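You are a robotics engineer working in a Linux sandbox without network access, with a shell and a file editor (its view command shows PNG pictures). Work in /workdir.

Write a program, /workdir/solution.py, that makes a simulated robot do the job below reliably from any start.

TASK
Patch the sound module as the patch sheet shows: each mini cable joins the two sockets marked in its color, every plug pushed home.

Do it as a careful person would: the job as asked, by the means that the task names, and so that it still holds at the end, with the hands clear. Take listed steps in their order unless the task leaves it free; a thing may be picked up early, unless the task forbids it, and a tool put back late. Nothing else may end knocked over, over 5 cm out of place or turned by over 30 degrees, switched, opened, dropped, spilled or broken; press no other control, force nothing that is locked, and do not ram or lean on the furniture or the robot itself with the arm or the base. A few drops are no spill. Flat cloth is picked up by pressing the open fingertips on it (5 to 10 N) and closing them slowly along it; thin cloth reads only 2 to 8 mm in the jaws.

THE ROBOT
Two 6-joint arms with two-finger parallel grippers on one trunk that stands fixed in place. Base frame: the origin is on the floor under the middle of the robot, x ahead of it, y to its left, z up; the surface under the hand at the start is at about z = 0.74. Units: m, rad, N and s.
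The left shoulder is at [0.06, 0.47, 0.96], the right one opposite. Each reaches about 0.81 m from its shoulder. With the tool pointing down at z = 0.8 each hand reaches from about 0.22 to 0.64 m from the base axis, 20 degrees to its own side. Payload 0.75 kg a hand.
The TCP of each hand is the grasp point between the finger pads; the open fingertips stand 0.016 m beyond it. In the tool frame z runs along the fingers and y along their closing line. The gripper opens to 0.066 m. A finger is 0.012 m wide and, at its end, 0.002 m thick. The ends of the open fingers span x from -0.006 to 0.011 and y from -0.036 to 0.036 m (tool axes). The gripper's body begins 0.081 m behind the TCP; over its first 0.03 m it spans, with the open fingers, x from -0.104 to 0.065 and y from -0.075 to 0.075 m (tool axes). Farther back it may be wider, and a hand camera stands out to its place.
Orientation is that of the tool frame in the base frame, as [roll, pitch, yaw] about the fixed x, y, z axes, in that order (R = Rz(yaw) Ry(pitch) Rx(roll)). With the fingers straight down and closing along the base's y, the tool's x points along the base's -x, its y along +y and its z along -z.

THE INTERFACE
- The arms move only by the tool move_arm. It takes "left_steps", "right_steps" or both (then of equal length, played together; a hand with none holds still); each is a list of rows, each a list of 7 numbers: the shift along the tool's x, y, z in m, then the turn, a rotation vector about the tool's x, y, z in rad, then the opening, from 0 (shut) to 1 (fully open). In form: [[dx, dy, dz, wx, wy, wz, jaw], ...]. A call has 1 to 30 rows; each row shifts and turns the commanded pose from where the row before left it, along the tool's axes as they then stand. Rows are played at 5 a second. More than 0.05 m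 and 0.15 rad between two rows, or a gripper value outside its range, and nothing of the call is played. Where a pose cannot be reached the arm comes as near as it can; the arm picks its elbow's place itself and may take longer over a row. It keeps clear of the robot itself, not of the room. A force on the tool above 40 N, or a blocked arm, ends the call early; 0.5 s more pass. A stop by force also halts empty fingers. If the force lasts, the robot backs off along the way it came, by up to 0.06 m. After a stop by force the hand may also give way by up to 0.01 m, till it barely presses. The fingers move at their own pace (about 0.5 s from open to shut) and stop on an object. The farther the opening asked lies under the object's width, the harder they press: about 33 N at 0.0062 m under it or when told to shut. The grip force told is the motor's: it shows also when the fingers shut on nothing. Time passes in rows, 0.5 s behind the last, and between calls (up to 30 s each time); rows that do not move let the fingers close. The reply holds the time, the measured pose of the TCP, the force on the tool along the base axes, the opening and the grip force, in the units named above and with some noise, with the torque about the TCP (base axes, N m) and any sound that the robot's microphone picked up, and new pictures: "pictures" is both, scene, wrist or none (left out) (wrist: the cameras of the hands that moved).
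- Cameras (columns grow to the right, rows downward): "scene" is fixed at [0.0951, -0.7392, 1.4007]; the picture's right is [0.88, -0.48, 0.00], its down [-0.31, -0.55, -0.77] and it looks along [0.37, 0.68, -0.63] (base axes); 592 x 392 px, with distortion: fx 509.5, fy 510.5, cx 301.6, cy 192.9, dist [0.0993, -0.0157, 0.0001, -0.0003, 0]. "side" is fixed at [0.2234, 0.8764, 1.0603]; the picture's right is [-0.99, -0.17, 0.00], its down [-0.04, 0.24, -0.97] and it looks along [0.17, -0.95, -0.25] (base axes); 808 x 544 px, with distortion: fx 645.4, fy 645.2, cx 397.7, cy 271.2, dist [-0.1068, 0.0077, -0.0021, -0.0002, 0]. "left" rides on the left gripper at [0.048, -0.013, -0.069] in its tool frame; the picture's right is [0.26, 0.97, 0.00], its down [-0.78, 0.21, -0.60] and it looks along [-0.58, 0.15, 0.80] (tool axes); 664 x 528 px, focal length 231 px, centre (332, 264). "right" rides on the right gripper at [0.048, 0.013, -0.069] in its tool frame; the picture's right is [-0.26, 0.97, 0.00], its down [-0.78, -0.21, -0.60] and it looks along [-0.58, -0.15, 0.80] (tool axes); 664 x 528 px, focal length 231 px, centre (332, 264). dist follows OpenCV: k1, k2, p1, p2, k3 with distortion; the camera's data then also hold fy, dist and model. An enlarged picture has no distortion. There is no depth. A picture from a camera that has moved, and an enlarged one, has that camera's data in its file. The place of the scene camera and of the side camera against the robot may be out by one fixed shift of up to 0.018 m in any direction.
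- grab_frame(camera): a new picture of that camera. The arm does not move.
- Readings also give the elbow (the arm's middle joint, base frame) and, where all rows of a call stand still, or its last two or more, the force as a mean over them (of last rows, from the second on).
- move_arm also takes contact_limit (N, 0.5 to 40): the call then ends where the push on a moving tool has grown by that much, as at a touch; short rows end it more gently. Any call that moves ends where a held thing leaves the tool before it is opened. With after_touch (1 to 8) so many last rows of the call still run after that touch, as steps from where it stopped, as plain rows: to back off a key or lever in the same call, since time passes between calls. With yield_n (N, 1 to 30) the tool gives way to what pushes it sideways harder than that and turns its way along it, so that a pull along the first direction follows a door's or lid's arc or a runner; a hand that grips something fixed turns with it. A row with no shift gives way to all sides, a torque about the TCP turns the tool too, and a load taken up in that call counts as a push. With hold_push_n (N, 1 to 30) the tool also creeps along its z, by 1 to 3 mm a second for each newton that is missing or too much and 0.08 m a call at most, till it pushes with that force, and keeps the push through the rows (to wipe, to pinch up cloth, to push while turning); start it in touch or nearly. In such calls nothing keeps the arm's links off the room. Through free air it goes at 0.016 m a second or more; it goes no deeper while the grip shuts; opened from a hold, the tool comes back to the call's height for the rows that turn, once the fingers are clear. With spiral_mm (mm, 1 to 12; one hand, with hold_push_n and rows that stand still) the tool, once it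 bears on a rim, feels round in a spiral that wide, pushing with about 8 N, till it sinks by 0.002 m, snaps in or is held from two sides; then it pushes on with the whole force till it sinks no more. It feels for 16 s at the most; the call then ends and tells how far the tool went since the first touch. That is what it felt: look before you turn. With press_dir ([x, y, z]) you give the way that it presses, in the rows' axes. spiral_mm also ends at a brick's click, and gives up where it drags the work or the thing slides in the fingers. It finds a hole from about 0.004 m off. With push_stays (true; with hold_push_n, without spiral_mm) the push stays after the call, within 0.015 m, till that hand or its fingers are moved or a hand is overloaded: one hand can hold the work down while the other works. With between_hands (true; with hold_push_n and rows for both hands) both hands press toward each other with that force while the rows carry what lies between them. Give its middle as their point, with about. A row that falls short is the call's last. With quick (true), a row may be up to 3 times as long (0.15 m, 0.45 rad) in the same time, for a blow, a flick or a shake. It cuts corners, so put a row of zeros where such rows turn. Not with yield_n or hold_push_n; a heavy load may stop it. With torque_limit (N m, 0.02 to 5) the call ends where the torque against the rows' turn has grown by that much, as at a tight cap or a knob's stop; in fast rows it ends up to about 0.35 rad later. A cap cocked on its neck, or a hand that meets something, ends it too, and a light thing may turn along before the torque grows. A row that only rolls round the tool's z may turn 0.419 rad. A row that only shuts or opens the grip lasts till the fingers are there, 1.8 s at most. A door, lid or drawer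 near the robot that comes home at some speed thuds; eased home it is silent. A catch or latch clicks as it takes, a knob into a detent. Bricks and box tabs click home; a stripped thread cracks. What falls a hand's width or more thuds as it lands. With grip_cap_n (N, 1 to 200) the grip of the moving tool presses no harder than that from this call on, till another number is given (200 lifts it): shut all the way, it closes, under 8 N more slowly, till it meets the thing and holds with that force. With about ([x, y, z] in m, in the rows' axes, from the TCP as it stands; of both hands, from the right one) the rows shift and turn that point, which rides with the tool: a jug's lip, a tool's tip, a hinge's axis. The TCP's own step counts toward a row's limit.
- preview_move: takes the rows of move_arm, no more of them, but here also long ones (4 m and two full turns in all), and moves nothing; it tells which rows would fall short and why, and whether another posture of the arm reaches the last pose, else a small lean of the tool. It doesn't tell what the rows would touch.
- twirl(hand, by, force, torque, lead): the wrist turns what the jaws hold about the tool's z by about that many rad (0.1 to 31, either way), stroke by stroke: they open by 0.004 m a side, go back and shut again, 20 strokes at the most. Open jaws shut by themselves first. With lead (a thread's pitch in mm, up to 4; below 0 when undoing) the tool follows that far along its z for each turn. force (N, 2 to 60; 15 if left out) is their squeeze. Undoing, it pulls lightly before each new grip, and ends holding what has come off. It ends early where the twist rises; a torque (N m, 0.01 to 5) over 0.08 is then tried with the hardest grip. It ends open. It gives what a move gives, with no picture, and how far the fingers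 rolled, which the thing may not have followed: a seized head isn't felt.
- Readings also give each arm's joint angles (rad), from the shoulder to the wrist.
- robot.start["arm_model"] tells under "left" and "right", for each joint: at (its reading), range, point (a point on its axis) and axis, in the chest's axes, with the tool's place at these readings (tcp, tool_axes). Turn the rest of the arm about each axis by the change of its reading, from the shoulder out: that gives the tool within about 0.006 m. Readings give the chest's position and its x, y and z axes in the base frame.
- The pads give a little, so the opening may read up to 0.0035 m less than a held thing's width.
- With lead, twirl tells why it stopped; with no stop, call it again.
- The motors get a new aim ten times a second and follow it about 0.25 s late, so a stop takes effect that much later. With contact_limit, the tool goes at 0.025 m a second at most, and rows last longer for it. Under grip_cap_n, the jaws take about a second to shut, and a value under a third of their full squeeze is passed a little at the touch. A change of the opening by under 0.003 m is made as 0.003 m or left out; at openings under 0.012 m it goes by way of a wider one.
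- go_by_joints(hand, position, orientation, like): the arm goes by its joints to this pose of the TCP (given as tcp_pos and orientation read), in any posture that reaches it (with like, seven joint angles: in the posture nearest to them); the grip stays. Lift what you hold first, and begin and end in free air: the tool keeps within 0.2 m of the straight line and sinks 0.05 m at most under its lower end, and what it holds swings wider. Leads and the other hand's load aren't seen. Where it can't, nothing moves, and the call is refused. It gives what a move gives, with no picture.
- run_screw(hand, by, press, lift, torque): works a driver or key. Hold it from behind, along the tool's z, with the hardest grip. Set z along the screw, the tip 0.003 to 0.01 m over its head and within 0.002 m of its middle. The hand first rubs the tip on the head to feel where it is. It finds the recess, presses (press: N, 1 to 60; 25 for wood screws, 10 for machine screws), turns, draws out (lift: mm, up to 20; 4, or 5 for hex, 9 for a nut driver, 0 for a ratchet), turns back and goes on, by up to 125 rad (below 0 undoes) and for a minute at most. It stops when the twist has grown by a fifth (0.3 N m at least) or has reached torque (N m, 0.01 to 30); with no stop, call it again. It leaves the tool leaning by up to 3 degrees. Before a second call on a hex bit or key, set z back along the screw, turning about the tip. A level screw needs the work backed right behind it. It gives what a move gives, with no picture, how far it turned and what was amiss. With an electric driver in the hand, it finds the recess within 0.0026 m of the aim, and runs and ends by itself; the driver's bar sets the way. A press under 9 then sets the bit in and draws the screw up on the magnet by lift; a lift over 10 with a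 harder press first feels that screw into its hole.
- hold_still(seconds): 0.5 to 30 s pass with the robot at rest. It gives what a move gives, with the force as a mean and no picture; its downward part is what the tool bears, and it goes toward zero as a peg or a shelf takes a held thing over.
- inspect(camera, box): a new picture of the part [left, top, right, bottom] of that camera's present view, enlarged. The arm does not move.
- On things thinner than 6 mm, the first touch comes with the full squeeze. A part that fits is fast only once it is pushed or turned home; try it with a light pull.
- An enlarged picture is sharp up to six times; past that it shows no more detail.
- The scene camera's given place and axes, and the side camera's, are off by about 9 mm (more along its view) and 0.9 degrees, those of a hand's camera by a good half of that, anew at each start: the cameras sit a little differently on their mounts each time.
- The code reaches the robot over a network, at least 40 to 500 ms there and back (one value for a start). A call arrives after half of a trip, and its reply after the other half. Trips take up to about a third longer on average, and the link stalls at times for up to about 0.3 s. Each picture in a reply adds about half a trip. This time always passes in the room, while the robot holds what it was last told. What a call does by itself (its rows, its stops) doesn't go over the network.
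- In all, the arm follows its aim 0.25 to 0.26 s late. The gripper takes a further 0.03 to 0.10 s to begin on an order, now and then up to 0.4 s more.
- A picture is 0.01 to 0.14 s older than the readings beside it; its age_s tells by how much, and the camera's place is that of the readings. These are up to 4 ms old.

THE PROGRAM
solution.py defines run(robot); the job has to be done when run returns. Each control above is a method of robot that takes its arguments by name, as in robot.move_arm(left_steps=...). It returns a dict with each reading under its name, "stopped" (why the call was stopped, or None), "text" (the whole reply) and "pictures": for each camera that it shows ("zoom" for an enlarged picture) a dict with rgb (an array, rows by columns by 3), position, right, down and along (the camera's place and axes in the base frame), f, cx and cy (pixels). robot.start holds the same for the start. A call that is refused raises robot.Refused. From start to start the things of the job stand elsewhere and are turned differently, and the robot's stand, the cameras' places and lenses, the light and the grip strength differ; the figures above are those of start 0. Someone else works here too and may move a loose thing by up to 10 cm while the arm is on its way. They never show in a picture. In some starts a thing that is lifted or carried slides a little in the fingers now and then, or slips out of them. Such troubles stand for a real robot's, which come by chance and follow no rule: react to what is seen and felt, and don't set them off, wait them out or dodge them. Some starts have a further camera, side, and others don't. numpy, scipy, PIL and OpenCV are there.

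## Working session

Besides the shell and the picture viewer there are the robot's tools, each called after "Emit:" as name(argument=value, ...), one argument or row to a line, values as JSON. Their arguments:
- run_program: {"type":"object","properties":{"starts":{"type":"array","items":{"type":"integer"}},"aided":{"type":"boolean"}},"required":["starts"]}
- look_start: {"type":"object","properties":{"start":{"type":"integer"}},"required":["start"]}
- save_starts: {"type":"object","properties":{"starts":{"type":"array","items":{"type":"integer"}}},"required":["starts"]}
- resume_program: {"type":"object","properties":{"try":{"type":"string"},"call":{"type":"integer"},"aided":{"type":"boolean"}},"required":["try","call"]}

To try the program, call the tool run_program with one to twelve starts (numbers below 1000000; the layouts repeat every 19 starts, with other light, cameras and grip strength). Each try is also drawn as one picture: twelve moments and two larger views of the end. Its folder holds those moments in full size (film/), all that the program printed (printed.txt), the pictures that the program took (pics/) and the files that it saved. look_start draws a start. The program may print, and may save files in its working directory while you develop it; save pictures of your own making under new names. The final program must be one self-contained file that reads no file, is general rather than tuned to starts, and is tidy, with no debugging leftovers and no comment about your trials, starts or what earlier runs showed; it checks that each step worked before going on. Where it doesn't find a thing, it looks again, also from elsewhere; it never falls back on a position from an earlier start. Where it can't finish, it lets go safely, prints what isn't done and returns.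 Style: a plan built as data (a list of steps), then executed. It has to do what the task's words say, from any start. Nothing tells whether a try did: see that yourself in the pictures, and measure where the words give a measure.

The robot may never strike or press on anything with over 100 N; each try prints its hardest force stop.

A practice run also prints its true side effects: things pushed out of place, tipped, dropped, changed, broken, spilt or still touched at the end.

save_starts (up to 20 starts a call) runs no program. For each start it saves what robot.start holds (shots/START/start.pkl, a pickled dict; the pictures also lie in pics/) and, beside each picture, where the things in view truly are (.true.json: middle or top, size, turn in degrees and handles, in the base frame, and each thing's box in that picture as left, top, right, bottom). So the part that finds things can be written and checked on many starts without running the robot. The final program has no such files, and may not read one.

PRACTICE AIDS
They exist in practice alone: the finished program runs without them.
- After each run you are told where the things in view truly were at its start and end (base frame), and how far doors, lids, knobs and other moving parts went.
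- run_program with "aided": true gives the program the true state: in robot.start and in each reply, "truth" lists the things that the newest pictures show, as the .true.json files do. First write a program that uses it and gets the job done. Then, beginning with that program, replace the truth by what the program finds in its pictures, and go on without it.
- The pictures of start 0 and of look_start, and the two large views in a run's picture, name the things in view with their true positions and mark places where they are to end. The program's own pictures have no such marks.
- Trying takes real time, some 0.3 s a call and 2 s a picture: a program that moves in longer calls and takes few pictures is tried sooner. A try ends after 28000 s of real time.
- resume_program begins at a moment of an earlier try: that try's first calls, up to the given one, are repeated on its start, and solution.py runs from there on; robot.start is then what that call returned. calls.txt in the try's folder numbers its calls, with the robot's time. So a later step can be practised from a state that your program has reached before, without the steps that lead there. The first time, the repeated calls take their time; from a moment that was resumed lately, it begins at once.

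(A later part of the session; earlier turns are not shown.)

```bash
cd /workdir && cat src/f_world.py src/g_rig.py src/h_survey.py
```

```text
# ------------------------------------------------------------------ obstacles

# The robot's deck and the arms' bases, as poses and half sizes.
BODY = [(shift((0, 0, 0.735)), (0.17, 0.65, 0.1))] + [(shift((0.06, y, 0.92)), (0.08, 0.08, 0.09)) for y in (-0.47, 0.47)]
MODULE_MIDDLE, MODULE_HALF = np.array([(-0.009, 0, -0.025), (0.092, 0.166, 0.025)])


class World:
    """What is known of the room: boxes for the arms to keep clear of."""

    def __init__(self):
        self.panel = self.sheet = None
        self.wiring = {}  # for each colour, the two sockets that it is to join
        self.entered = {}  # for each socket that has a pin in it, the plug's colour
        self.seated = set()  # the sockets whose plugs are pushed home
        self.hanging = None  # a box round the cable that hangs from a hand, while the other one is after it

    def place_panel(self, sightings):
        turn = np.mean([rotation_vector(panel)[2] for panel in sightings])
        self.panel = frame(about(Z, turn), [*np.mean(sightings, 0)[:2, 3], PANEL_Z])

    def forget(self, socket):
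        """Note that a socket is empty again."""
        del self.entered[socket]
        self.seated.discard(socket)

    def socket(self, socket):
        return carry(self.panel, PANEL.dot(socket))

    def over_module(self, places, margin):
        return (abs(carry(inverse(self.panel), places)[..., :2] - MODULE_MIDDLE[:2]) < MODULE_HALF[:2] + margin).all(-1)

    def plug_box(self, socket):
        return frame(self.panel[:3, :3], self.socket(socket) + 0.024 * Z), (0.005, 0.005, 0.024)

    def boxes(self, standing=None):
        """Poses and half sizes: the table, the robot's body, the module, its plugs and the sheet."""
        boxes = [(shift((0.7, 0, TABLE_Z - 0.1)), (0.6, 1.5, 0.1))] + BODY
        if self.panel is not None:
            boxes += [(self.panel @ shift(MODULE_MIDDLE), MODULE_HALF),
                      (self.panel @ shift((0.052, 0.048, 0.009)), (0.011, 0.083, 0.009))]
            boxes += [self.plug_box(socket) for socket in (self.entered if standing is None else standing)]
        if self.sheet is not None:
            half = (SHEET_TOP - SHEET_FOOT) / 2
            boxes.append((self.sheet @ shift((SHEET_FOOT + half, 0, -0.1)), (half + 0.01, SHEET_SIDE + 0.015, 0.11)))
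        return boxes

    def gaps(self, arm, joints, opening=None, boxes=None):
        """For each posture, the arm's gap to each box (last axis); negative where they overlap."""
        centres, radii = arm.spheres(joints, opening)
        gaps = []
        for pose, half in boxes or self.boxes():
            beyond = abs((centres - pose[:3, 3]) @ pose[:3, :3]) - half
            gaps.append((length(beyond.clip(0)) + beyond.max(-1).clip(None, 0) - radii).min(-1))
        return np.stack(gaps, -1)


def box_along(a, b, radius):
    return frame(aligning(Z, unit(b - a)), (a + b) / 2), (radius, radius, length(b - a) / 2)


def crowding(gaps, room):
    """A cost that grows as gaps fall below room, and steeply where things overlap."""
    return (1 - gaps / room).clip(0) ** 2 + 300 * (-0.003 - gaps).clip(0)


def gap_between(arms, postures):
    """The least gap between the two arms, for each pair of postures."""
    (a, a_radii), (b, b_radii) = (arm.spheres(joints) for arm, joints in zip(arms, postures))
    return (length(a[..., :, None, :] - b[..., None, :, :]) - a_radii[:, None] - b_radii).min((-1, -2))


def shortfall(gaps, wanted):
    """How far gaps along a way fall below what is wanted, or below what its two ends have."""
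    return max(0, (np.minimum(wanted, np.minimum(gaps[0], gaps[-1])) - gaps).max())


# ------------------------------------------------------------ moving, looking

ROW_SHIFT, ROW_TURN, CALL_ROWS = 0.047, 0.142, 28
CABLE_REACH = 0.21
DETOURS = sorted(itertools.product((0, 0.03, 0.07, 0.12, -0.04), (0, 0.04, 0.08, 0.13)), key=length)


def row_sizes(aims):
    """For each step of the arms' joint commands, its size as a share of what one row may have."""
    steps = np.array([arm.steps(aim) for arm, aim in aims.items()])
    return np.maximum(length(steps[..., :3]) / ROW_SHIFT, length(steps[..., 3:]) / ROW_TURN).max(0)


def resampled(track, way, marks):
    return np.transpose([np.interp(marks, way, joint) for joint in track.T])


class Rig:
    """Both arms: straight moves, routes around obstacles, pushes, grips and pictures."""

    def __init__(self, robot, world):
        self.robot, self.world = robot, world
        self.arms = [Arm(name, robot.start) for name in HANDS]
        self.dropped = {}  # for each colour, where its cable was let go or lost
        self.time = 0.0
        self.chance, self.whim = np.random.default_rng(0), 0.0  # after trouble, choices vary a little

    def other(self, arm):
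        return self.arms[arm is self.arms[0]]

    def holders(self):
        return [arm for arm in self.arms if arm.grip]

    def read(self, reply):
        self.time = reply["time"]
        for arm in self.arms:
            arm.read(reply)
        return reply

    def check_grips(self):
        lost = [arm for arm in self.arms if arm.grip and arm.opening < 0.004]
        for arm in lost:
            colour, arm.grip = arm.grip.colour, None
            self.dropped[colour] = arm.pose[:3, 3]
        if lost:
            raise Trouble(f"the {colour} cable slipped out of the {lost[0].name} hand")

    def command(self, aims, free=False, **options):
        """One call of move_arm through joint commands for some arms; returns its reply. Free moves touch nothing."""
        before = {arm: arm.joints for arm in aims}
        way = np.r_[0, np.cumsum(np.floor(row_sizes(aims) / 1.04) + 1)]  # a step that is too long is split
        aims = {arm: resampled(aim, way, np.arange(way[-1] + 1)) for arm, aim in aims.items()}
        rows = {arm.name + "_steps": [[*row, arm.jaw] for row in arm.steps(aim).tolist()] for arm, aim in aims.items()}
        reply = self.read(self.robot.move_arm(**rows, **options))
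        short = re.search(r"out of reach.*?row (\d+)", reply["text"])
        for arm, aim in aims.items():
            aim = aim[:int(short[1])] if short else aim
            arm.lead = np.zeros(6) if reply["stopped"] else aim[-1] - arm.joints
            if free and not reply["stopped"]:
                arm.follow(before[arm], aim)
        return {**reply, "short": bool(short)}

    def play(self, tracks, pace=0.85, eased=False, **options):
        """Play joint tracks of equal length, one for each moving arm.

        pace is the share of full speed. An eased move starts and ends softly, so that cables swing little.
        With a contact limit, tells whether a touch ended the move.
        """
        aims = {arm: arm.aims(track) for arm, track in tracks.items()}
        way = np.r_[0, np.cumsum(row_sizes(aims) + 1e-9)]
        rows = way[-1] / pace * (np.pi / 2 if eased else 1)
        calls = int(rows / CALL_ROWS) + 1
        shares = np.linspace(0, 1, int(rows / calls) + 2)
        for done in range(calls):
            marks = way[-1] * (done + (np.sin(shares * np.pi / 2) ** 2 if eased else shares)) / calls
            reply = self.command({arm: resampled(aim, way, marks) for arm, aim in aims.items()}, free=True, **options)
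            astray = max(abs(arm.lead).max() for arm in aims)
            for arm in aims:
                arm.lead = arm.lead.clip(-arm.play(arm.joints), arm.play(arm.joints))
            self.check_grips()
            if reply["stopped"] and "contact_limit" in options:
                return True
            if reply["stopped"] or reply["short"] or astray > 0.1:
                raise HeldUp(f"a move ended early ({reply['stopped'] or 'it fell short'})")
        return False

    def track(self, arm, poses):
        """Joints through poses that begin near the present one."""
        joints, margin = arm.solve(poses)
        if margin.min() < min(-0.12, arm.solve(arm.pose)[1] - 0.03) or abs(np.diff([arm.joints, *joints], axis=0)).max() > 0.6:
            raise Trouble(f"the {arm.name} hand cannot go straight there")
        return joints

    def straight(self, arm, pose, pace=0.6, **options):
        """Move the tool along a straight line."""
        return self.play({arm: self.track(arm, blend(arm.pose, pose, np.linspace(0, 1, 13)[1:]))}, pace, **options)

    def withdraw(self, arm, distance):
        """Draw the hand back along its fingers, or more steeply upward where it lacks room."""
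        rises = np.array([0, 0.5, 1, 2, 6])
        poses = shift(distance * unit(np.outer(rises, Z) - arm.pose[:3, 2])) @ arm.pose
        joints, margin = arm.solve(poses)
        other = self.other(arm)
        gaps = np.c_[self.world.gaps(arm, joints), gap_between((arm, other), (joints, other.joints))]
        costs = 0.2 * np.sqrt(rises) + crowding(gaps, 0.025).sum(1) + (1 - margin / 0.05).clip(0) ** 2
        self.straight(arm, poses[costs.argmin()], pace=0.4)

    def nudge(self, arm, turns, free=True):
        """Turn the shoulder and the wrist from where they stand by each row of turns; the other joints relax."""
        aims = arm.aims(arm.joints + turns)
        aims[1:] = np.where(SHOULDER + WRIST, aims[1:], arm.joints)
        if self.command({arm: aims}, free)["stopped"]:
            raise Trouble(f"the {arm.name} hand has met something")
        self.check_grips()

    def press(self, arm, poses, forces):
        """Go through poses, one a row, with the joints wound up to push straight down with these forces."""
        aims = arm.aims(self.track(arm, poses)) + np.outer([0, *forces], arm.give(-Z))
        reply = self.command({arm: aims})
        if reply["short"]:
            self.set_jaw(arm, arm.jaw * FULL_OPENING)
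        self.check_grips()
        return reply

    def tether(self, places):
        """The length spanned by a cable that is held at both ends, for the hands at these places."""
        ends = [place for arm, place in zip(self.arms, places) if arm.grip]
        held = [arm.grip.colour for arm in self.arms if arm.grip]
        ends += [self.world.socket(socket) + 0.02 * Z for socket, colour in self.world.entered.items() if [colour] == held]
        return length(ends[0] - ends[1]) if len(ends) == 2 else np.zeros(len(places[0]))

    def way(self, arm, goal, detour, floor):
        """The way to joint angles, bowed up and inward by a detour: joints, places, and its lack of room."""
        parts = np.linspace(0, 1, 25)
        joints = arm.joints + np.outer(parts, goal - arm.joints)
        poses = arm.links(joints)[0]
        if any(detour):
            bow = np.sin(np.pi * parts)[:, None] ** 0.7
            poses = shift(bow * (detour[0] * Z + detour[1] * level(arm.shoulder - poses[:, :3, 3]))) @ poses
            joints, margin = arm.solve(poses)
            if margin.min() < min(0, margin[0]) - 0.02 or abs(np.diff(joints, axis=0)).max() > 0.45:
                return joints, poses[:, :3, 3], np.inf
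        lack = shortfall(self.world.gaps(arm, joints), 0.035) + shortfall(poses[:, 2, 3] - floor, 0)
        if self.world.hanging and not arm.grip:
            lack += 0.3 * shortfall(self.world.gaps(arm, joints, boxes=[self.world.hanging]), 0.035)
        return joints, poses[:, :3, 3], lack

    def ways(self, goals, floor):
        """The joint tracks to goals with the least detours that leave room, and their lack of room."""
        way = functools.cache(lambda arm, detour: self.way(arm, goals.get(arm, arm.joints), detour, floor))
        choices = itertools.product(*(DETOURS if arm in goals else DETOURS[:1] for arm in self.arms))
        least, best = np.inf, None
        for detours in sorted(choices, key=lambda detours: length(detours).sum()):
            tracks, places, lacks = zip(*map(way, self.arms, detours))
            # A cable between the hands must not be drawn taut, nor get so slack that a loop of it catches on them.
            span = self.tether(places)
            lack = sum(lacks) + shortfall(CABLE_REACH - span, 0) + 0.2 * all(arm.grip for arm in self.arms) * shortfall(span, 0.19)
            if lack < least:
                lack += shortfall(gap_between(self.arms, tracks), 0.04)
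            if lack < least:
                least, best = lack, tracks
            if least < 0.003:
                break
        return {arm: track[1:] for arm, track in zip(self.arms, best) if arm in goals}, least

    def route(self, goals, floor=0.0):
        """Move arms to joint goals, clear of things and above a floor; together, or else one after the other."""
        tracks, lack = self.ways(goals, floor)
        if lack > 0.015 and len(goals) == 2:
            for first in self.arms:
                postures = [goals[arm] if arm is first else arm.joints for arm in self.arms]
                places = [arm.links(joints)[0][None, :3, 3] for arm, joints in zip(self.arms, postures)]
                early, early_lack = self.ways({first: goals[first]}, floor)
                if early_lack < 0.01 and gap_between(self.arms, postures) > 0.04 and self.tether(places) < CABLE_REACH + 0.02:
                    self.play(early, eased=bool(first.grip))
                    tracks, lack = self.ways(goals, floor)
                    break
        if lack > 0.035:
            raise Trouble("there is no clear way for the hands")
        with self.retracing(tracks):
            self.play(tracks, eased=any(arm.grip for arm in goals))

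    @contextlib.contextmanager
    def retracing(self, tracks):
        """If the arms are held up on these tracks, take them a little way back; all the way if a cable joins them."""
        try:
            yield
        except HeldUp:
            reached = np.argmin(sum(length(track - arm.joints) for arm, track in tracks.items()))
            first = 0 if len(self.holders()) == 2 else max(0, reached - 5)
            self.play({arm: track[first:reached + 1][::-1] for arm, track in tracks.items()}, pace=0.5)
            raise

    def cheapest(self, arm, poses, costs, what, room=0.03, further=lambda joints: 0):
        """The joints of the reachable pose that costs least, obstacles and further costs included."""
        joints, margin = arm.solve(poses)
        costs = costs + cramp(margin) + self.whim * self.chance.normal(size=len(margin))
        best = np.argsort(costs)[:150]
        costs = costs[best] + 2 * crowding(self.world.gaps(arm, joints[best]), room).sum(-1) + further(joints[best])
        if costs.min() == np.inf:
            raise Trouble(f"the {arm.name} hand cannot reach {what}")
        return joints[best[costs.argmin()]]

    def wait(self, seconds):
        self.read(self.robot.hold_still(seconds=seconds))
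        self.check_grips()

    def set_jaw(self, arm, opening, **options):
        """Open or shut the fingers where the hand stands, with the joints relaxed."""
        arm.jaw = opening / FULL_OPENING
        self.command({arm: np.array([arm.joints + arm.lead, arm.joints])}, **options)

    def look(self, arm, target=None, size=0.0):
        """A picture from the hand, enlarged to about size metres around a target; fingers marked as hidden."""
        if target is None:
            picture = Picture(self.robot.grab_frame(camera=arm.name)["pictures"][arm.name])
        else:
            point, lens = carry(inverse(arm.pose @ arm.mount), target), arm.lens
            half = lens.size / 2 * min(1, size * lens.focus / max(point[2], 0.05) / lens.size[1])
            middle = np.clip(lens.pixel(point), half, lens.size - half)
            box = np.r_[middle - half, middle + half].round().astype(int).tolist()
            picture = Picture(self.robot.inspect(camera=arm.name, box=box)["pictures"]["zoom"])
            for sign in [-arm.side] if arm.grip else [-1, 1]:
                picture.hide(carry(inverse(arm.mount), finger_corners(arm.opening, sign)))
        picture.pose = arm.pose @ arm.mount
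        return picture


def cramp(margin):
    """A cost for postures near the joints' limits; infinite beyond them."""
    return np.where(margin > 0, (1 - margin / 0.25).clip(0) ** 2, np.inf)


# ------------------------------------------------------------- finding things

def levelled(camera, board, slope=0.0):
    """A board's pose in the base frame, with the tilt error of the camera's pose taken out."""
    seen = camera @ board
    up = seen[:3, :3] @ (np.sin(slope), 0, np.cos(slope))
    return shift(camera[:3, 3]) @ frame(aligning(up, Z)) @ shift(-camera[:3, 3]) @ seen


# How a plug is searched for: how far it may be turned in its expected plane and tilted out of it, how much nearer
# it may be than that plane, and the least merit that convinces.
Search = collections.namedtuple("Search", "swing tilt scales merit")
LYING_ANYWHERE, LYING_NEAR = Search(np.pi, 0.12, (1, 1.2), 0.8), Search(36 * DEG, 0.04, (0.85, 1, 1.18), 0.74)
HANGING_ANYWHERE = Search(72 * DEG, 0.5, (0.5, 0.64, 0.8, 1, 1.25, 1.55), 0.76)
HANGING_NEAR = Search(36 * DEG, 0.4, (0.85, 1, 1.18), 0.84)


def plugs_in(picture, colour, plane, spread, search):
    """Plugs of a colour in a picture, as frames in the base frame, the most convincing first."""
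    likeness, plane = picture.likeness(colour), inverse(picture.pose) @ plane
    fits = [fit_plug(picture, likeness, plug, view_ranges(plug, 0.2 * length(plug[:3, 3]), search.tilt))
            for plug in spot_plugs(picture, likeness, plane, spread, search.swing, search.scales)]
    plugs_in.last = fits  # DEV
    least = max([search.merit] + [merit - 0.2 for _, merit in fits])
    return [picture.pose @ plug for plug, merit in sorted(fits, key=lambda fit: -fit[1]) if merit > least]


class Survey:
    """Finds the module, the sheet and the loose cables with the hands' cameras."""

    def __init__(self, rig):
        self.rig, self.world, self.arms = rig, rig.world, rig.arms
        self.lying = {}

    def view(self, arm, target, distance, pitch=0.0):
        """Joints that point the hand at a target from a distance, near the wished pitch."""
        turns, tilts, rolls, ways = combinations(np.arange(-90, 91, 15) * DEG, np.arange(-15, 46, 7.5) * DEG,
                                                 np.arange(-90, 91, 30) * DEG, distance * np.array([1, 1.2, 1.45]))
        poses = frame(attitude(turns, pitch + tilts, rolls), target) @ shift(np.outer(-ways, Z) - 0.02 * X)
        wished = attitude(0, pitch)
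        costs = 3 * length(poses[:, :3, 2] - wished[:, 2]) + length(poses[:, :3, 0] - wished[:, 0]) + 2 * ways / distance
        return self.rig.cheapest(arm, poses, costs, "a view", room=0.06)

    def find_module(self):
        """Find the panel from above, and see where each camera sits on its hand."""
        guess, panels, unseen = shift((0.43, 0, PANEL_Z)), [], list(self.arms)
        for pitch, x in ((8, 0.32), (-5, 0.3), (25, 0.34), (15, 0.26)):
            self.rig.route({arm: arm.solve(frame(attitude(0, pitch * DEG), (x, 0.13 * arm.side, 1.1)))[0]
                            for arm in self.arms})
            for arm in self.arms:
                picture = self.rig.look(arm)
                mount = find_mount([picture, arm.lens], arm.mount, arm.opening) if arm in unseen else None
                if mount is not None:
                    arm.mount = mount
                    unseen.remove(arm)
                camera = arm.pose @ arm.mount
                panel = PANEL.find(picture, inverse(camera) @ guess, 0.17)
                if panel is not None:
                    panels.append(levelled(camera, panel))
            if len(panels) >= 2 and not unseen:
                break
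        if unseen or not panels or np.ptp(panels, axis=0)[:3, 3].max() > 0.06:
            raise Trouble("the module was not seen clearly")
        self.world.place_panel(panels)

    def read_sheet(self):
        """Find the sheet behind the module and read which sockets each colour joins."""
        guess = frame(about(Y, -SHEET_SLOPE), self.world.panel[:3, 3] + (0.22, 0, 0.135))
        self.world.sheet = guess @ shift(0.04 * Z)
        for arm in sorted(self.arms, key=lambda arm: -arm.side * guess[1, 3]) * 2:
            other = self.rig.other(arm)
            self.rig.route({arm: self.view(arm, guess[:3, 3], 0.36, 60 * DEG), other: other.home})
            picture = self.rig.look(arm, guess[:3, 3] - 0.02 * Z, 0.46)
            sheet = SHEET.find(picture, inverse(picture.pose) @ guess, 0.13)
            if sheet is None:
                continue
            guess = levelled(picture.pose, sheet, SHEET_SLOPE)
            guess[2, 3] = TABLE_Z - SHEET_FOOT * np.sin(SHEET_SLOPE)
            self.world.sheet = guess
            discs = picture.pixel(carry(sheet, SHEET.dots[:, None] + 0.004 * about(Z, np.arange(6))[..., 0]))
            if not (picture.shows(discs) & picture.clear(discs)).all():
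                continue
            shares = {colour: sample(picture.likeness(colour), discs).mean(1) for colour in COLOURS}
            wiring = {colour: [socket for socket, part in zip(SOCKETS, share) if part > 0.6]
                      for colour, share in shares.items() if share.max() > 0.6}
            if wiring and all(len(sockets) == 2 for sockets in wiring.values()):
                self.world.wiring = wiring
                return
        raise Trouble("the patch sheet could not be read")

    def places(self):
        """Places to search: beside the module first, then all around it and on it."""
        return [carry(self.world.panel, (x, y, TABLE_Z - PANEL_Z))
                for x, y in ((-0.05, 0.3), (-0.05, -0.3), (-0.15, 0.2), (-0.15, -0.2), (-0.15, 0), (0.08, 0.27),
                             (0.08, -0.27), (-0.14, 0.42), (-0.14, -0.42), (0.03, 0.45), (0.03, -0.45), (0, 0.08), (0, -0.08))]

    def note_plugs(self, picture, colour, place, spread):
        """The loose plugs of a colour that lie around a place; remembers where they are."""
        plugs, eye = plugs_in(picture, colour, shift([*place[:2], TABLE_Z + 0.008]), spread, LYING_ANYWHERE), picture.pose[:3, 3]
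        for socket in set(self.world.wiring[colour]) & set(self.world.entered):
            standing = self.world.socket(socket) + 0.015 * Z
            plugs = [plug for plug in plugs if length(np.cross(unit(on_axis(plug, PLUG_MIDDLE) - eye), standing - eye)) > 0.025]
        if plugs:
            self.lying[colour] = np.mean([on_axis(plug, PLUG_MIDDLE) for plug in plugs[:2]], 0)
        return plugs[:2]

    def find_cables(self):
        """Look at the table on both sides of the module and note where the plugs lie."""
        places = dict(zip(self.arms, self.places()))
        self.rig.route({arm: self.view(arm, place, 0.3, 5 * DEG) for arm, place in places.items()})
        for arm, place in places.items():
            picture = self.rig.look(arm, place, 0.46)
            for colour in self.world.wiring:
                self.note_plugs(picture, colour, place, 0.24)

    def search(self, colour):
        """Look for a cable where it fell or last lay, then all around; yields pictures and the plugs in them."""
        known = [self.rig.dropped.pop(colour, None), self.lying.get(colour)]
        for place in [place for place in known if place is not None] + self.places():
            place = np.array([*place[:2], TABLE_Z])
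            arm = min(self.arms, key=lambda arm: length(place - arm.shoulder))
            other = self.rig.other(arm)
            arm.jaw, other.jaw, arm.grip, other.grip = 1.0, 1.0, None, None
            self.rig.route({arm: self.view(arm, place, 0.22 if self.world.over_module(place, 0.03) else 0.15), other: other.home})
            picture = self.rig.look(arm, place, 0.26)
            plugs = self.note_plugs(picture, colour, place, 0.16)
            if plugs:
                yield picture, plugs
```

```bash
cd /workdir && sed -n 1,250p src/i_hold.py
```

```text
# ------------------------------------------------------------- holding plugs

class Hold:
    """A way to hold a plug.

    angle is that between the fingers and the pin, which leans toward the camera; the fingers
    meet the axis so far back from the pin's tip, and so deep along their own length.
    """

    def __init__(self, angle, back, depth):
        self.angle, self.back = np.asarray(angle), back
        self.point = np.array([FINGER_MIDDLE, 0, FINGER_END - depth])

    def tool(self, plug, closing):
        """Tool poses that hold the plug so, once fingers that close along the given directions have squared it."""
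        axis, angle = unit(plug[:3, 2] - (closing @ plug[:3, 2])[..., None] * closing), self.angle[..., None]
        z = axis * np.cos(angle) + np.cross(axis, closing) * np.sin(angle)
        axes = np.stack(np.broadcast_arrays(np.cross(closing, z), closing, z), -1)
        return frame(axes, on_axis(plug, self.back) - axes @ self.point)

    def plug(self):
        """The plug's frame in the tool frame."""
        return plug_frame(self.point, about(Y, self.angle)[:, 2], self.back)


# Holds for plugging in; the flatter ones reach farther.
INSERTS = [Hold(angle * DEG, 0.030, 0.009) for angle in (48, 51.5, 55)]
# A hold that keeps the fingers clear of a cable that curls behind its plug.
BY_THE_FRONT = Hold(75 * DEG, 0.021, 0.008)
PICK_DEPTH, NARROW, ONE_PLUG = 0.0038, 0.024, (0.006, 0.0115)
CABLE, HANGING_Z, CLOSE = 0.3, 1.0, 0.025
# How far the hand leans to swivel a plug on the table, and how much farther till its housing is just clear of the table.
SWIVEL_TILT, FURTHER_TILT = 43 * DEG, 5 * DEG
PIVOT = np.array([FINGER_MIDDLE, 0, FINGER_END - PICK_DEPTH])
DRAWN_IN = np.array([0.001, 0, -0.002])  # how closing fingers shift a hanging plug
# How far from its expected place a held plug is searched for, in the tool frame: along, across and out of the
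# fingers' plane; and how far turned in and out of that plane.
GRIP_RANGES = np.array([0.01, 0.008, 0.002, 0.55, 0.3])
LEEWAY = 1.25  # the misfit that is put up with where gripping anew would cost much


class Grip:
    """What a hand holds: a cable's colour and the plug's frame in the tool frame."""

    def __init__(self, colour, plug):
        self.colour, self.plug = colour, plug
        self.sightings, self.unseen, self.failures = [], 0, 0
        self.socket = None  # the socket that the pin is in
        self.evaded = []  # for each try that the cable's other plug has evaded, the way that the hand leant

    def note(self, plug, eye):
        """Take in one more sighting from the eye: the median of the last few counts, till the plug is seen to move."""
        if length(unit(near_rim(plug, eye) - eye) - unit(near_rim(self.plug, eye) - eye)) > 0.004:
            self.sightings.clear()
        self.sightings.append(on_axis(plug, np.array([0, BARREL_END])))
        tip, rear = np.median(self.sightings[-5:], 0)
        self.plug = plug_frame(tip, unit(tip - rear))

    def angle(self):
        """The angle between the fingers and the pin."""
        return np.arctan2(self.plug[0, 2], self.plug[2, 2])

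    def reach(self):
        """How far back from the pin's tip the fingers meet the plug's axis, and how deep along their own length."""
        back = (self.plug[0, 3] - FINGER_MIDDLE) / max(self.plug[0, 2], 0.1)
        return back, FINGER_END - on_axis(self.plug, back)[2]

    def misfit(self, side):
        """How far the plug is from sitting as it should for entering a socket; up to 1 will do."""
        back, depth = self.reach()
        return 0.3 * self.failures + max(
            abs(depth - 0.011) / 0.012, abs(back - 0.03) / 0.01, abs(self.angle() / DEG - 48) / 18, abs(self.plug[1, 2]) / 0.3,
            (0.026 - clearance(self.plug, side)) / 0.02, 0.72 * np.sqrt(self.unseen))

    def firm(self, side):
        """Whether the plug can be pushed home as it is held."""
        return self.reach()[1] > 0.005 and clearance(self.plug, side) > PIN + 0.005


def clearance(held, side):
    """How far the whole hand stays behind the tip of a held plug."""
    spheres = hand_spheres(side, 2 * BARREL_RADIUS)
    return ((held[:3, 3] - spheres[:, :3]) @ held[:3, 2] - spheres[:, 3]).min()


def upright(held, point, back, headings):
    """Tool poses, toward the headings, that have a held plug pin down through point, so far back from its tip."""
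    axes = aligning(held[:3, 2], -Z)
    axes = about(Z, headings - np.arctan2(axes[1, 2], axes[0, 2])) @ axes
    return frame(axes, point - axes @ on_axis(held, back))


def steeper(pose):
    """A pose for swivelling, with the hand leant as far as it may."""
    return pose @ frame(about(Y, FURTHER_TILT), PIVOT) @ shift(-PIVOT)


def facing(plug):
    """A frame at the plug's middle with x along its pin and z toward the origin, as far as that goes."""
    middle, x = on_axis(plug, PLUG_MIDDLE), plug[:3, 2]
    y = unit(np.cross(x, middle))
    return frame(np.transpose([x, y, np.cross(x, y)]), middle)


def fit_grip(arm, picture):
    """Measure in a picture how the plug sits in the fingers; tells whether it was seen."""
    grip, tool = arm.grip, inverse(arm.mount)
    along, across = about(Y, grip.angle())[:, [2, 0]].T
    ranges = GRIP_RANGES[:, None] * [along, across, Y, across, Y] @ tool[:3, :3].T
    plug, merit = fit_plug(picture, picture.likeness(grip.colour), tool @ grip.plug, ranges)
    g = arm.mount @ plug; b = (g[0, 3] - FINGER_MIDDLE) / max(g[0, 2], 0.1); print('   grip', round(merit, 2), 'back', round(b * 1e3, 1), 'depth', round((FINGER_END - on_axis(g, b)[2]) * 1e3, 1), np.degrees(np.arctan2(g[:2, 2], g[2, 2])).round(1))  # DEV
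    grip.unseen = 0 if merit > 0.72 else grip.unseen + 1
    if not grip.unseen:
        grip.note(arm.mount @ plug, arm.mount[:3, 3])
    return not grip.unseen


def covered(picture, points, colours):
    """For points in the base frame, whether the picture shows one of the colours there."""
    pixels = picture.pixel(carry(inverse(picture.pose), points))
    return picture.shows(pixels) & (np.max([sample(picture.likeness(colour), pixels) for colour in colours], 0) > 0.6)


class Handling:
    """Picks a cable up and passes its ends between the hands till both hold them fit to plug in."""

    def __init__(self, rig, survey):
        self.rig, self.survey, self.world, self.arms = rig, survey, rig.world, rig.arms

    def glimpse(self, arm, colour, plug, spread, hanging):
        """The plugs that one picture shows around the expected one, the nearest first."""
        middle = on_axis(plug, PLUG_MIDDLE)
        picture = self.rig.look(arm, middle, 2 * spread + 0.06)
        plane, eye = picture.pose @ facing(inverse(picture.pose) @ plug), picture.pose[:3, 3]
        search = LYING_NEAR if not hanging else HANGING_ANYWHERE if spread > 0.04 else HANGING_NEAR
        seen = plugs_in(picture, colour, plane, spread, search)
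        seen = [plug for plug in seen if length(np.cross(unit(on_axis(plug, PLUG_MIDDLE) - eye), middle - eye)) < 1.3 * spread]
        return sorted(seen, key=lambda plug: length(on_axis(plug, PLUG_MIDDLE) - middle))

    def sight(self, arm, colour, plug, spreads, hanging=True):
        """The plug that is expected about there, as the hand sees it now; what a wide look finds is looked at closely."""
        for spread in spreads:
            for seen in self.glimpse(arm, colour, plug, spread, hanging)[:2]:
                closer = self.glimpse(arm, colour, seen, CLOSE, hanging) if spread > 0.05 and hanging else [seen]
                if closer:
                    return closer[0]
            print('   not seen', spread)  # DEV
            self.rig.wait(1)
        raise Trouble(f"the {colour} plug is not where it was expected")

    def note_grip(self, arm, colour, hold):
        """Check that the shut fingers hold one plug, and note it."""
        print('   shut', round(arm.opening, 4), arm.force)  # DEV
        if not ONE_PLUG[0] < arm.opening < ONE_PLUG[1]:
            raise Trouble(f"the {arm.name} hand did not get the {colour} plug alone")
        arm.grip = Grip(colour, hold.plug())

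    def shut(self, arm, colour, hold):
        self.rig.set_jaw(arm, 0)
        self.note_grip(arm, colour, hold)

    def see_grip(self, arm):
        return fit_grip(arm, self.rig.look(arm, carry(arm.pose, on_axis(arm.grip.plug, 0.022)), 0.07))

    def let_go(self, arm):
        arm.grip = None
        self.rig.set_jaw(arm, NARROW)

    # ---- picking a cable off the table

    def pick_options(self, picture, colour, plug):
        """For each hand its best way to pick a lying plug, as (cost, arm, plug, hold, pose).

        No cable should lie under the fingers, nor across the plug, least of all ahead of the fingers.
        """
        rolls, angles, backs = combinations(np.arange(-30, 31, 10) * DEG, np.arange(75, 126, 10) * DEG, np.linspace(0.0215, 0.0305, 4))
        flat = plug_frame(on_axis(plug, PLUG_MIDDLE), level(plug[:3, 2]), PLUG_MIDDLE)
        across = np.cross(Z, flat[:3, 2])
        poses = Hold(angles, backs, PICK_DEPTH).tool(flat, about(flat[:3, 2], rolls) @ -across)
        along, aside = combinations(np.linspace(-0.008, 0.008, 13), np.r_[-0.016:-0.007:0.001, 0.0075:0.017:0.001])
        clutter = covered(picture, on_axis(plug, backs[:, None] + along) + np.outer(aside, across) - 0.003 * Z, COLOURS).mean(1)
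        along = np.arange(0.002, 0.07, 0.001)
        crossed = covered(picture, on_axis(plug, along) + 0.004 * Z, set(COLOURS) - {colour})
        burden = (crossed * np.where(along < backs[:, None] + 0.008, 3, 1)).max(1)
        for arm in self.arms:
            joints, margin = arm.solve(poses)
            costs = (3 * (angles - 85 * DEG) ** 2 + 8 * rolls ** 2 + 200 * abs(backs - 0.0245)
                     + 5 * np.tanh(8 * clutter) + burden + length(plug[:3, 3] - arm.shoulder)
                     + crowding(self.world.gaps(arm, joints, NARROW)[:, 1:] - 0.003, 0.025).sum(1)
                     + cramp(np.minimum(margin, arm.solve(shift(0.06 * Z) @ poses)[1]))
                     + self.rig.whim * self.rig.chance.normal())
            best = costs.argmin()
            print('      option', arm.name, costs[best].round(1), clutter[best].round(2), burden[best]) if costs[best] < 9 else 0  # DEV
            yield costs[best], arm, plug, Hold(angles[best], backs[best], PICK_DEPTH), poses[best]

    def pick(self, colour, handicaps=None):
        """Find a loose plug and pick it up, swivelled in the grip for plugging in; handicaps are costs for each arm."""
        self.world.hanging = None
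        for picture, plugs in self.survey.search(colour):
            options = [option for plug in plugs for option in self.pick_options(picture, colour, plug)]
            cost, arm, plug, hold, pose = min(options, key=lambda option: option[0] + (handicaps[option[1]] if handicaps else 0))
            print('   pick', [round(float(o[0]), 2) for o in options], arm.name, plug[:3, 3].round(3), np.degrees(hold.angle).round(), hold.back)  # DEV
            if cost < 17:
                break
        else:
            raise Trouble(f"no {colour} plug was found within reach")
        other = self.rig.other(arm)
        arm.jaw = NARROW / FULL_OPENING
        self.rig.route({arm: arm.solve(shift(0.05 * Z) @ pose)[0], other: other.home})
        self.touch_down(arm, self.come_over(arm, colour, plug, hold) + 0.002)
        self.rig.set_jaw(arm, 0, grip_cap_n=14)
        if arm.opening > ONE_PLUG[1]:
            self.pass_over_neighbour(arm)
        place = carry(arm.pose, hold.point)
        self.rig.straight(arm, shift(0.01 * Z) @ arm.pose, pace=0.35)
        self.note_grip(arm, colour, hold)
        self.draw_forward(arm, level(plug[:3, 2]))

        def clutter(places):
            around = places[:, None] + 0.004 * np.array(list(itertools.product(range(-3, 4), range(-3, 4), [-1])))
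            own = covered(picture, around, [colour]) & (length(places - on_axis(plug, hold.back))[:, None] > 0.015)
            return 3 * np.tanh(8 * (covered(picture, around, set(COLOURS) - {colour}) | own).mean(1))

        self.swivel(arm, self.resting(arm, place, clutter))

    def draw_forward(self, arm, forward):
        """Raise the plug and draw it forward as far as there is room, out from under a cable that may lie across it."""
        draws = np.linspace(0, 0.05, 6)
        poses = shift(np.outer(draws, forward) + 0.02 * Z) @ arm.pose
        joints, margin = arm.solve(poses)
        slack = CABLE_REACH - self.rig.tether([poses[:, :3, 3]] * 2)
        room = np.min([self.world.gaps(arm, joints)[:, 1:].min(1), margin, slack], 0)
        self.rig.straight(arm, poses[(draws + 5 * np.minimum.accumulate(room).clip(None, 0.02)).argmax()], pace=0.4)

    def come_over(self, arm, colour, plug, hold):
        """By sight, bring the open fingers a little above a lying plug; tells how far they have to sink then."""
        first = plug
        for tries in range(7):
            if abs(plug[2, 2]) < 0.25:
                plug = plug_frame(on_axis(plug, PLUG_MIDDLE), level(plug[:3, 2]), PLUG_MIDDLE)
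            plug = self.sight(arm, colour, plug, (CLOSE, 0.045, 0.07), hanging=False)
            if length(level(plug[:3, 2]) - level(first[:3, 2])) > 20 * DEG:
                raise Trouble(f"the {colour} plug has been moved")
            way = on_axis(plug, hold.back) + 0.009 * Z - carry(arm.pose, hold.point)
            misses = way @ level(plug[:3, 2]) / 0.004, way @ arm.pose[:3, 1] / 0.005, way[2] / 0.005
            print('   over', (np.array(misses) * (4, 5, 5)).round(1), plug[:3, 3].round(4), plug[:3, 2].round(2), arm.force)  # DEV
            if length(np.array(misses)) < max(1, 0.3 * tries + 0.1):
                return 0.009 - way[2]
```

```bash
cd /workdir && sed -n 250,470p src/i_hold.py
```

```text
                return 0.009 - way[2]
            way[2] = max(way[2], TABLE_Z + 0.008 - carry(arm.pose, hold.point)[2]) + 0.016 * (length(way[:2]) > 0.01)
            self.rig.straight(arm, shift(way) @ arm.pose, pace=0.45)
        raise Trouble(f"the {arm.name} hand does not get over the {colour} plug")

    def touch_down(self, arm, distance):
        """Lower the fingertips till they rest lightly on the table."""
        z = arm.pose[2, 3]  # DEV
        self.rig.press(arm, shift(np.outer((0.4, 0.8, 1, 1), -distance * Z)) @ arm.pose, (0, 1, 2, -2))
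        print('   touch', round((z - arm.pose[2, 3]) * 1e3, 1), arm.pose[2, 3].round(4), arm.force)  # DEV

    def pass_over_neighbour(self, arm):
        """Another cable is caught beside the plug: narrow the fingers above it, so that they come down inside it."""
        low = arm.pose
        print('   neighbour', round(arm.opening, 4))  # DEV
        self.rig.set_jaw(arm, 0.018)
        for _ in range(4):
            if arm.pose[2, 3] < low[2, 3] + 0.0035:
                self.rig.straight(arm, shift(0.0055 * Z) @ low)
        self.rig.set_jaw(arm, 0.0115)
        self.touch_down(arm, arm.pose[2, 3] - low[2, 3] + 0.002)
        self.rig.set_jaw(arm, 0)

    def resting(self, arm, place, clutter=lambda places: 0):
        """A pose near a place in which the held plug lies on the table and the hand leans over its cable.

        Other places are taken only near the module, where the table surely is.
        """
        grid = np.transpose(combinations(np.arange(-0.13, 0.08, 0.02), np.arange(-0.34, 0.35, 0.02), [0]))
        places = np.vstack([place, self.world.panel[:3, 3] + grid]) * (1, 1, 0) + (TABLE_Z + 0.005) * Z
        costs = (15 * length(places - place) + clutter(places) + 99 * self.world.over_module(places, 0.018)
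                 + 80 * (self.rig.tether([places] * 2) + 0.02 - CABLE_REACH).clip(0))
        which, headings = combinations(np.argsort(costs)[:70], np.arange(0, 360, 15) * DEG)
        axes = attitude(headings, SWIVEL_TILT, np.pi)
        poses = frame(axes, places[which] - axes @ PIVOT)
        joints, margins = arm.solve(np.array([poses, retracted(poses, 0.03), steeper(poses)]))
        gaps = self.world.gaps(arm, joints)[..., 1:].min((0, 2))
        costs = (costs[which] + 0.8 * abs(joints[0] - arm.joints)[:, 3:].sum(1) + np.where(gaps > 0.006, 0, np.inf)
                 + 2 * cramp(margins.min(0)))
        j = self.rig.cheapest(arm, poses, costs, "a free place on the table"); k = length(joints[0] - j).argmin(); print('   resting', (places[which[k]] - place).round(3), round(headings[k] / DEG), round(costs[k], 1), (j - arm.joints).round(1), gaps[k].min().round(3))  # DEV
        return arm.links(self.rig.cheapest(arm, poses, costs, "a free place on the table"))[0]

    def swivel(self, arm, pose):
        """Press the rear of the lightly held plug on the table, so that it turns between the fingers; then grip it hard."""
        self.rig.route({arm: arm.solve(retracted(pose, 0.03))[0]})
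        arm.grip.plug = frame(about(Y, 60 * DEG - arm.grip.angle()), PIVOT) @ shift(-PIVOT) @ arm.grip.plug
        for _ in range(3):
            poses = np.vstack([blend(arm.pose, pose, np.array([0.3, 0.6, 0.8, 1])), blend(pose, steeper(pose), np.array([0, 0.4, 0.7, 1, 1]))])
            self.rig.press(arm, poses, (0, 0, 1, 3, 3, 3, 3, 3, 0))
            print('   swivel', (carry(arm.pose, PIVOT)[2] - TABLE_Z).round(4), arm.force)  # DEV
            if self.see_grip(arm) and clearance(arm.grip.plug, arm.side) > 0.012:
                break
            pose = shift(((carry(arm.pose, PIVOT) - carry(pose, PIVOT))[2] - 0.007) * Z) @ pose
        self.rig.straight(arm, shift(0.03 * Z) @ arm.pose, pace=0.5)
        self.rig.set_jaw(arm, 0, grip_cap_n=200)

    def lift(self, arm):
        """Raise the held end, as nearly straight up as the arm can, till the cable hangs clear.

        The hand first turns its cable's side inward: later, with its fingers level, that turn would wind the cable round them.
        """
        outward = level(arm.pose[:3, 3] - arm.shoulder)
        turns, pitches, reaches = combinations(np.arange(-30, 31, 15) * DEG, np.arange(0, 131, 10) * DEG, np.arange(-0.15, 0.151, 0.03))
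        axes = attitude(np.arctan2(outward[1], outward[0]) + turns, pitches, arm.side * 80 * DEG)
        for height in (TABLE_Z + 0.18, HANGING_Z + 0.27):
            if height > arm.pose[2, 3] + 0.04:
                poses = frame(axes, (*arm.pose[:2, 3], height) + np.outer(reaches, outward))
                self.rig.route({arm: self.rig.cheapest(arm, poses, pitches + abs(turns) + 15 * abs(reaches), "up")})

    def pick_up(self, colour):
        """Pick a cable up by one plug, and lift it till the other one hangs free."""
        self.pick(colour)
        self.lift(self.rig.holders()[0])

    # ---- taking the hanging end

    def middle(self):
        """Where the hands meet: over the module, so that a cable that slips lands within reach."""
        return np.array([np.clip(self.world.panel[0, 3] - 0.07, 0.31, 0.44), 0, HANGING_Z])

    def presenting(self, arm):
        """Joints that hold the cable's end so that its other plug hangs in the middle.

        One finger is above the other, so a pull cannot swivel the plug, and the cable leaves on the robot's side.
        """
        turns, pitches, rolls = combinations(np.arange(20, 101, 10) * DEG, np.arange(50, 101, 10) * DEG, np.arange(60, 106, 15) * DEG)
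        axes = attitude(-arm.side * turns, pitches, arm.side * rolls)
        cable_end = self.middle() + (0, 0.02 * arm.side, CABLE + 0.01) + 0.02 * axes @ arm.grip.plug[:3, 2]
        poses = frame(axes, cable_end - axes @ on_axis(arm.grip.plug, PLUG_END))
        costs = 0.5 * abs(turns - 60 * DEG) + abs(pitches - 80 * DEG) + abs(rolls - 90 * DEG)
        return self.rig.cheapest(arm, poses, costs, "the middle", further=lambda joints: 0.5 * abs(joints - arm.joints).max(1))

    def letting_hang(self, arm, hanging):
        """Joints that hold the plug pin down at a place."""
        outward, turns = level(hanging - arm.shoulder), np.arange(-70, 71, 10) * DEG
        poses = upright(arm.grip.plug, hanging, PLUG_MIDDLE, np.arctan2(outward[1], outward[0]) + turns)
        costs = abs(turns) + 3 * cramp(arm.solve(shift(-0.06 * Z) @ np.array([poses, retracted(poses, 0.07)]))[1].min(0))
        return self.rig.cheapest(arm, poses, costs, "the middle", further=lambda joints: 0.3 * abs(joints - arm.joints).max(1))

    def approach(self, arm, plug, hold, distance, inertia):
        """Joints that stand a distance short of holding a hanging plug, with the hand clear of its cable.

        The cable has to pass on the hand's inner side, or it would catch on the housing once the hands are level.
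        """
        other = self.rig.other(arm)
        turns, leans = combinations(np.arange(-70, 71, 10) * DEG, np.arange(-35, 36, 7) * DEG)
        sideways = unit(np.cross(-plug[:3, 2], about(Z, turns) @ level(plug[:3, 3] - arm.shoulder)))
        poses = hold.tool(plug, np.cos(leans)[:, None] * sideways + np.outer(np.sin(leans), plug[:3, 2]))
        body = hand_spheres(arm.side, FULL_OPENING)[:BODY_SPHERES]
        centres = body[:, :3] @ np.swapaxes(poses[:, :3, :3], 1, 2) + poses[:, None, :3, 3]
        rear = on_axis(plug, 0.065)
        cable = np.vstack([np.linspace(rear, end, 20) for end in (self.middle() + CABLE * Z, rear + 0.2 * Z, on_axis(plug, 0.14))])
        gaps = (length(centres[:, :, None] - cable) - body[:, 3:]).min((1, 2))
        costs = (7 * (1 - gaps / 0.065).clip(0) ** 2 + 3 * leans ** 2 + 0.5 * turns ** 2 + 2 * cramp(arm.solve(poses)[1] / 1.3)
                 + 3 * (arm.side * leans < -0.01) + sum(3 * (1 - length(poses[:, :3, 0] - way) / 0.7).clip(0) for way in other.grip.evaded[-2:]))

        def further(joints):
            near = arm.solve(retracted(arm.links(joints)[0], -distance))[0]
            gaps = gap_between((arm, other), (np.array([joints, near]), other.joints)).min(0)
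            return inertia * abs(joints - arm.joints).max(1) + 5 * crowding(gaps, 0.05)

        j = self.rig.cheapest(arm, retracted(poses, distance), costs, "the hanging plug", further=further); k = abs(arm.solve(retracted(poses, distance))[0] - j).sum(1).argmin(); print('   approach', round(turns[k] / DEG), round(leans[k] / DEG), round(gaps[k], 3), j.round(2), plug[:3, 3].round(3), plug[:3, 2].round(2)); return j  # DEV
        return self.rig.cheapest(arm, retracted(poses, distance), costs, "the hanging plug", further=further)

    def come_round(self, arm, colour, plug, hold):
        """By sight, bring the open fingers round a hanging plug."""
        first, dodges = plug, 0
        for tries in range(8):
            before, plug = plug, self.sight(arm, colour, plug, (CLOSE, 0.045, 0.08))
            dodges += tries > 1 and length(on_axis(plug, hold.back) - on_axis(before, hold.back)) > 0.011
            if dodges > 1 or length(plug[:3, 2] - first[:3, 2]) > 30 * DEG:
                raise Trouble(f"the {arm.name} hand pushes the {colour} plug away")
            offset = carry(inverse(arm.pose), on_axis(plug, hold.back)) + DRAWN_IN - hold.point
            pose = hold.tool(plug, arm.pose[:3, 1]) @ shift(DRAWN_IN)
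            turn = length(rotation_vector(inverse(arm.pose) @ pose)) if tries < 4 else 0
            misses = offset @ about(Y, hold.angle) / (0.003, 0.007, 0.0035)
            print('   home', (offset @ about(Y, hold.angle) * 1e3).round(1), round(turn / DEG, 1), plug[:3, 2].round(2), arm.force)  # DEV
            if max(length(misses), turn / (4 * DEG)) < max(1, 0.3 * tries + 0.1):
                return
            if turn < 2.5 * DEG:
                pose = arm.pose @ shift(offset)
            if length(offset) > 0.04 or abs(offset[1]) > arm.opening / 2 - 0.012:
                pose = retracted(pose, 0.022)
            self.rig.straight(arm, pose, pace=0.45)
        raise Trouble(f"the {arm.name} hand does not get round the {colour} plug")

    def let_hang(self, taker, holder):
        """Bring the taker's end down and let it hang; tells where its plug then is."""
        self.spread()
        self.rig.route({holder: self.presenting(holder), taker: self.letting_hang(taker, self.middle() + (0, 0.02 * holder.side, 0.03))})
        plug = shift(-0.02 * Z) @ taker.pose @ taker.grip.plug
        taker.grip, holder.grip.evaded = None, []
        self.rig.set_jaw(taker, FULL_OPENING)
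        self.rig.straight(taker, retracted(taker.pose, 0.08))
        return self.sight(taker, holder.grip.colour, plug_frame(on_axis(plug, PLUG_MIDDLE), -Z, PLUG_MIDDLE), (0.06, 0.12))

    def find_hanging(self, taker, holder, hold):
        """Hold the cable up in the middle and find its free plug; a curled cable hangs less far down."""
        taker.jaw = 1.0
        for rise, distance in ((0, 0.14), (0.09, 0.17), (0, 0.22)):
            plug = plug_frame(self.middle() + rise * Z, -Z, PLUG_MIDDLE)
            goals = {} if rise or distance > 0.2 else {holder: self.presenting(holder)}
            self.rig.route({**goals, taker: self.approach(taker, plug, hold, distance, 0 if goals else 0.4)}, floor=HANGING_Z + 0.22)
            self.rig.wait(1.5)
            with contextlib.suppress(Trouble):
                return self.sight(taker, holder.grip.colour, plug, (0.08, 0.14))
            self.rig.check_grips()
        raise Trouble("the cable's free plug was not seen")

    def take_hanging(self, taker, hold):
        """Let the cable hang from the other hand, and take its free end."""
        holder = self.rig.other(taker)
        grip, top = holder.grip, self.middle() + CABLE * Z
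        if len(grip.evaded) % 3 == 2 and not taker.grip:
            hold = BY_THE_FRONT
        self.world.hanging = box_along(self.middle(), top, 0.02)
        plug = self.let_hang(taker, holder) if taker.grip else self.find_hanging(taker, holder, hold)
        self.world.hanging = box_along(plug[:3, 3], top, 0.015)
        self.rig.route({taker: self.approach(taker, plug, hold, 0.08, 0.4)})
        grip.evaded.append(taker.pose[:3, 0])
        self.come_round(taker, grip.colour, plug, hold)
        self.shut(taker, grip.colour, hold)
        grip.evaded, self.world.hanging = [], None
        self.rig.straight(taker, shift(0.04 * Z + 0.03 * level(taker.shoulder - taker.pose[:3, 3])) @ taker.pose)
        self.see_grip(taker)

    def spread(self):
        """Hold both ends side by side, with their pins down."""
        goals, turns = {}, np.arange(10, 81, 10) * DEG
        for arm in self.arms:
            held = arm.grip.plug if arm.grip.misfit(arm.side) < LEEWAY else INSERTS[0].plug()
            poses = upright(held, self.middle() + (0, 0.1 * arm.side, 0.08), PLUG_MIDDLE, -arm.side * turns)
            goals[arm] = self.rig.cheapest(arm, poses, abs(turns - 45 * DEG), "the middle")
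        self.rig.route(goals)

    def put_down(self):
        """Lay a held cable on the table: beside the module, or in front of it once its other end is plugged in."""
        if len(self.rig.holders()) == 2 and not any(arm.grip.socket for arm in self.arms):
            with contextlib.suppress(Trouble):
                self.spread()
        for arm in sorted(self.rig.holders(), key=lambda arm: arm.pose[2, 3]):
            colour, other = arm.grip.colour, self.rig.other(arm)
            if not (arm.grip.socket or other.grip):
                place = arm.pose[:3, 3] * (1, 1, 0) + TABLE_Z * Z
                if colour not in self.world.entered.values():
                    # The free plug lands far back, and the cable is laid from there toward the robot.
                    far, place = (self.world.panel[:3, 3] + (x, 0.29 * arm.side, TABLE_Z - PANEL_Z) for x in (0.08, -0.07))
                    self.lift(arm)
                    self.rig.route({arm: self.survey.view(arm, far, 0.36), other: other.home})
                with contextlib.suppress(Trouble):
                    pose = self.resting(arm, place)
                    self.rig.route({arm: arm.solve(retracted(pose, 0.03))[0], other: other.home})
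                    self.rig.straight(arm, retracted(pose, 0.01), pace=0.4)
            self.rig.dropped[colour] = arm.pose[:3, 3]
            self.let_go(arm)
            self.rig.withdraw(arm, 0.06)
```

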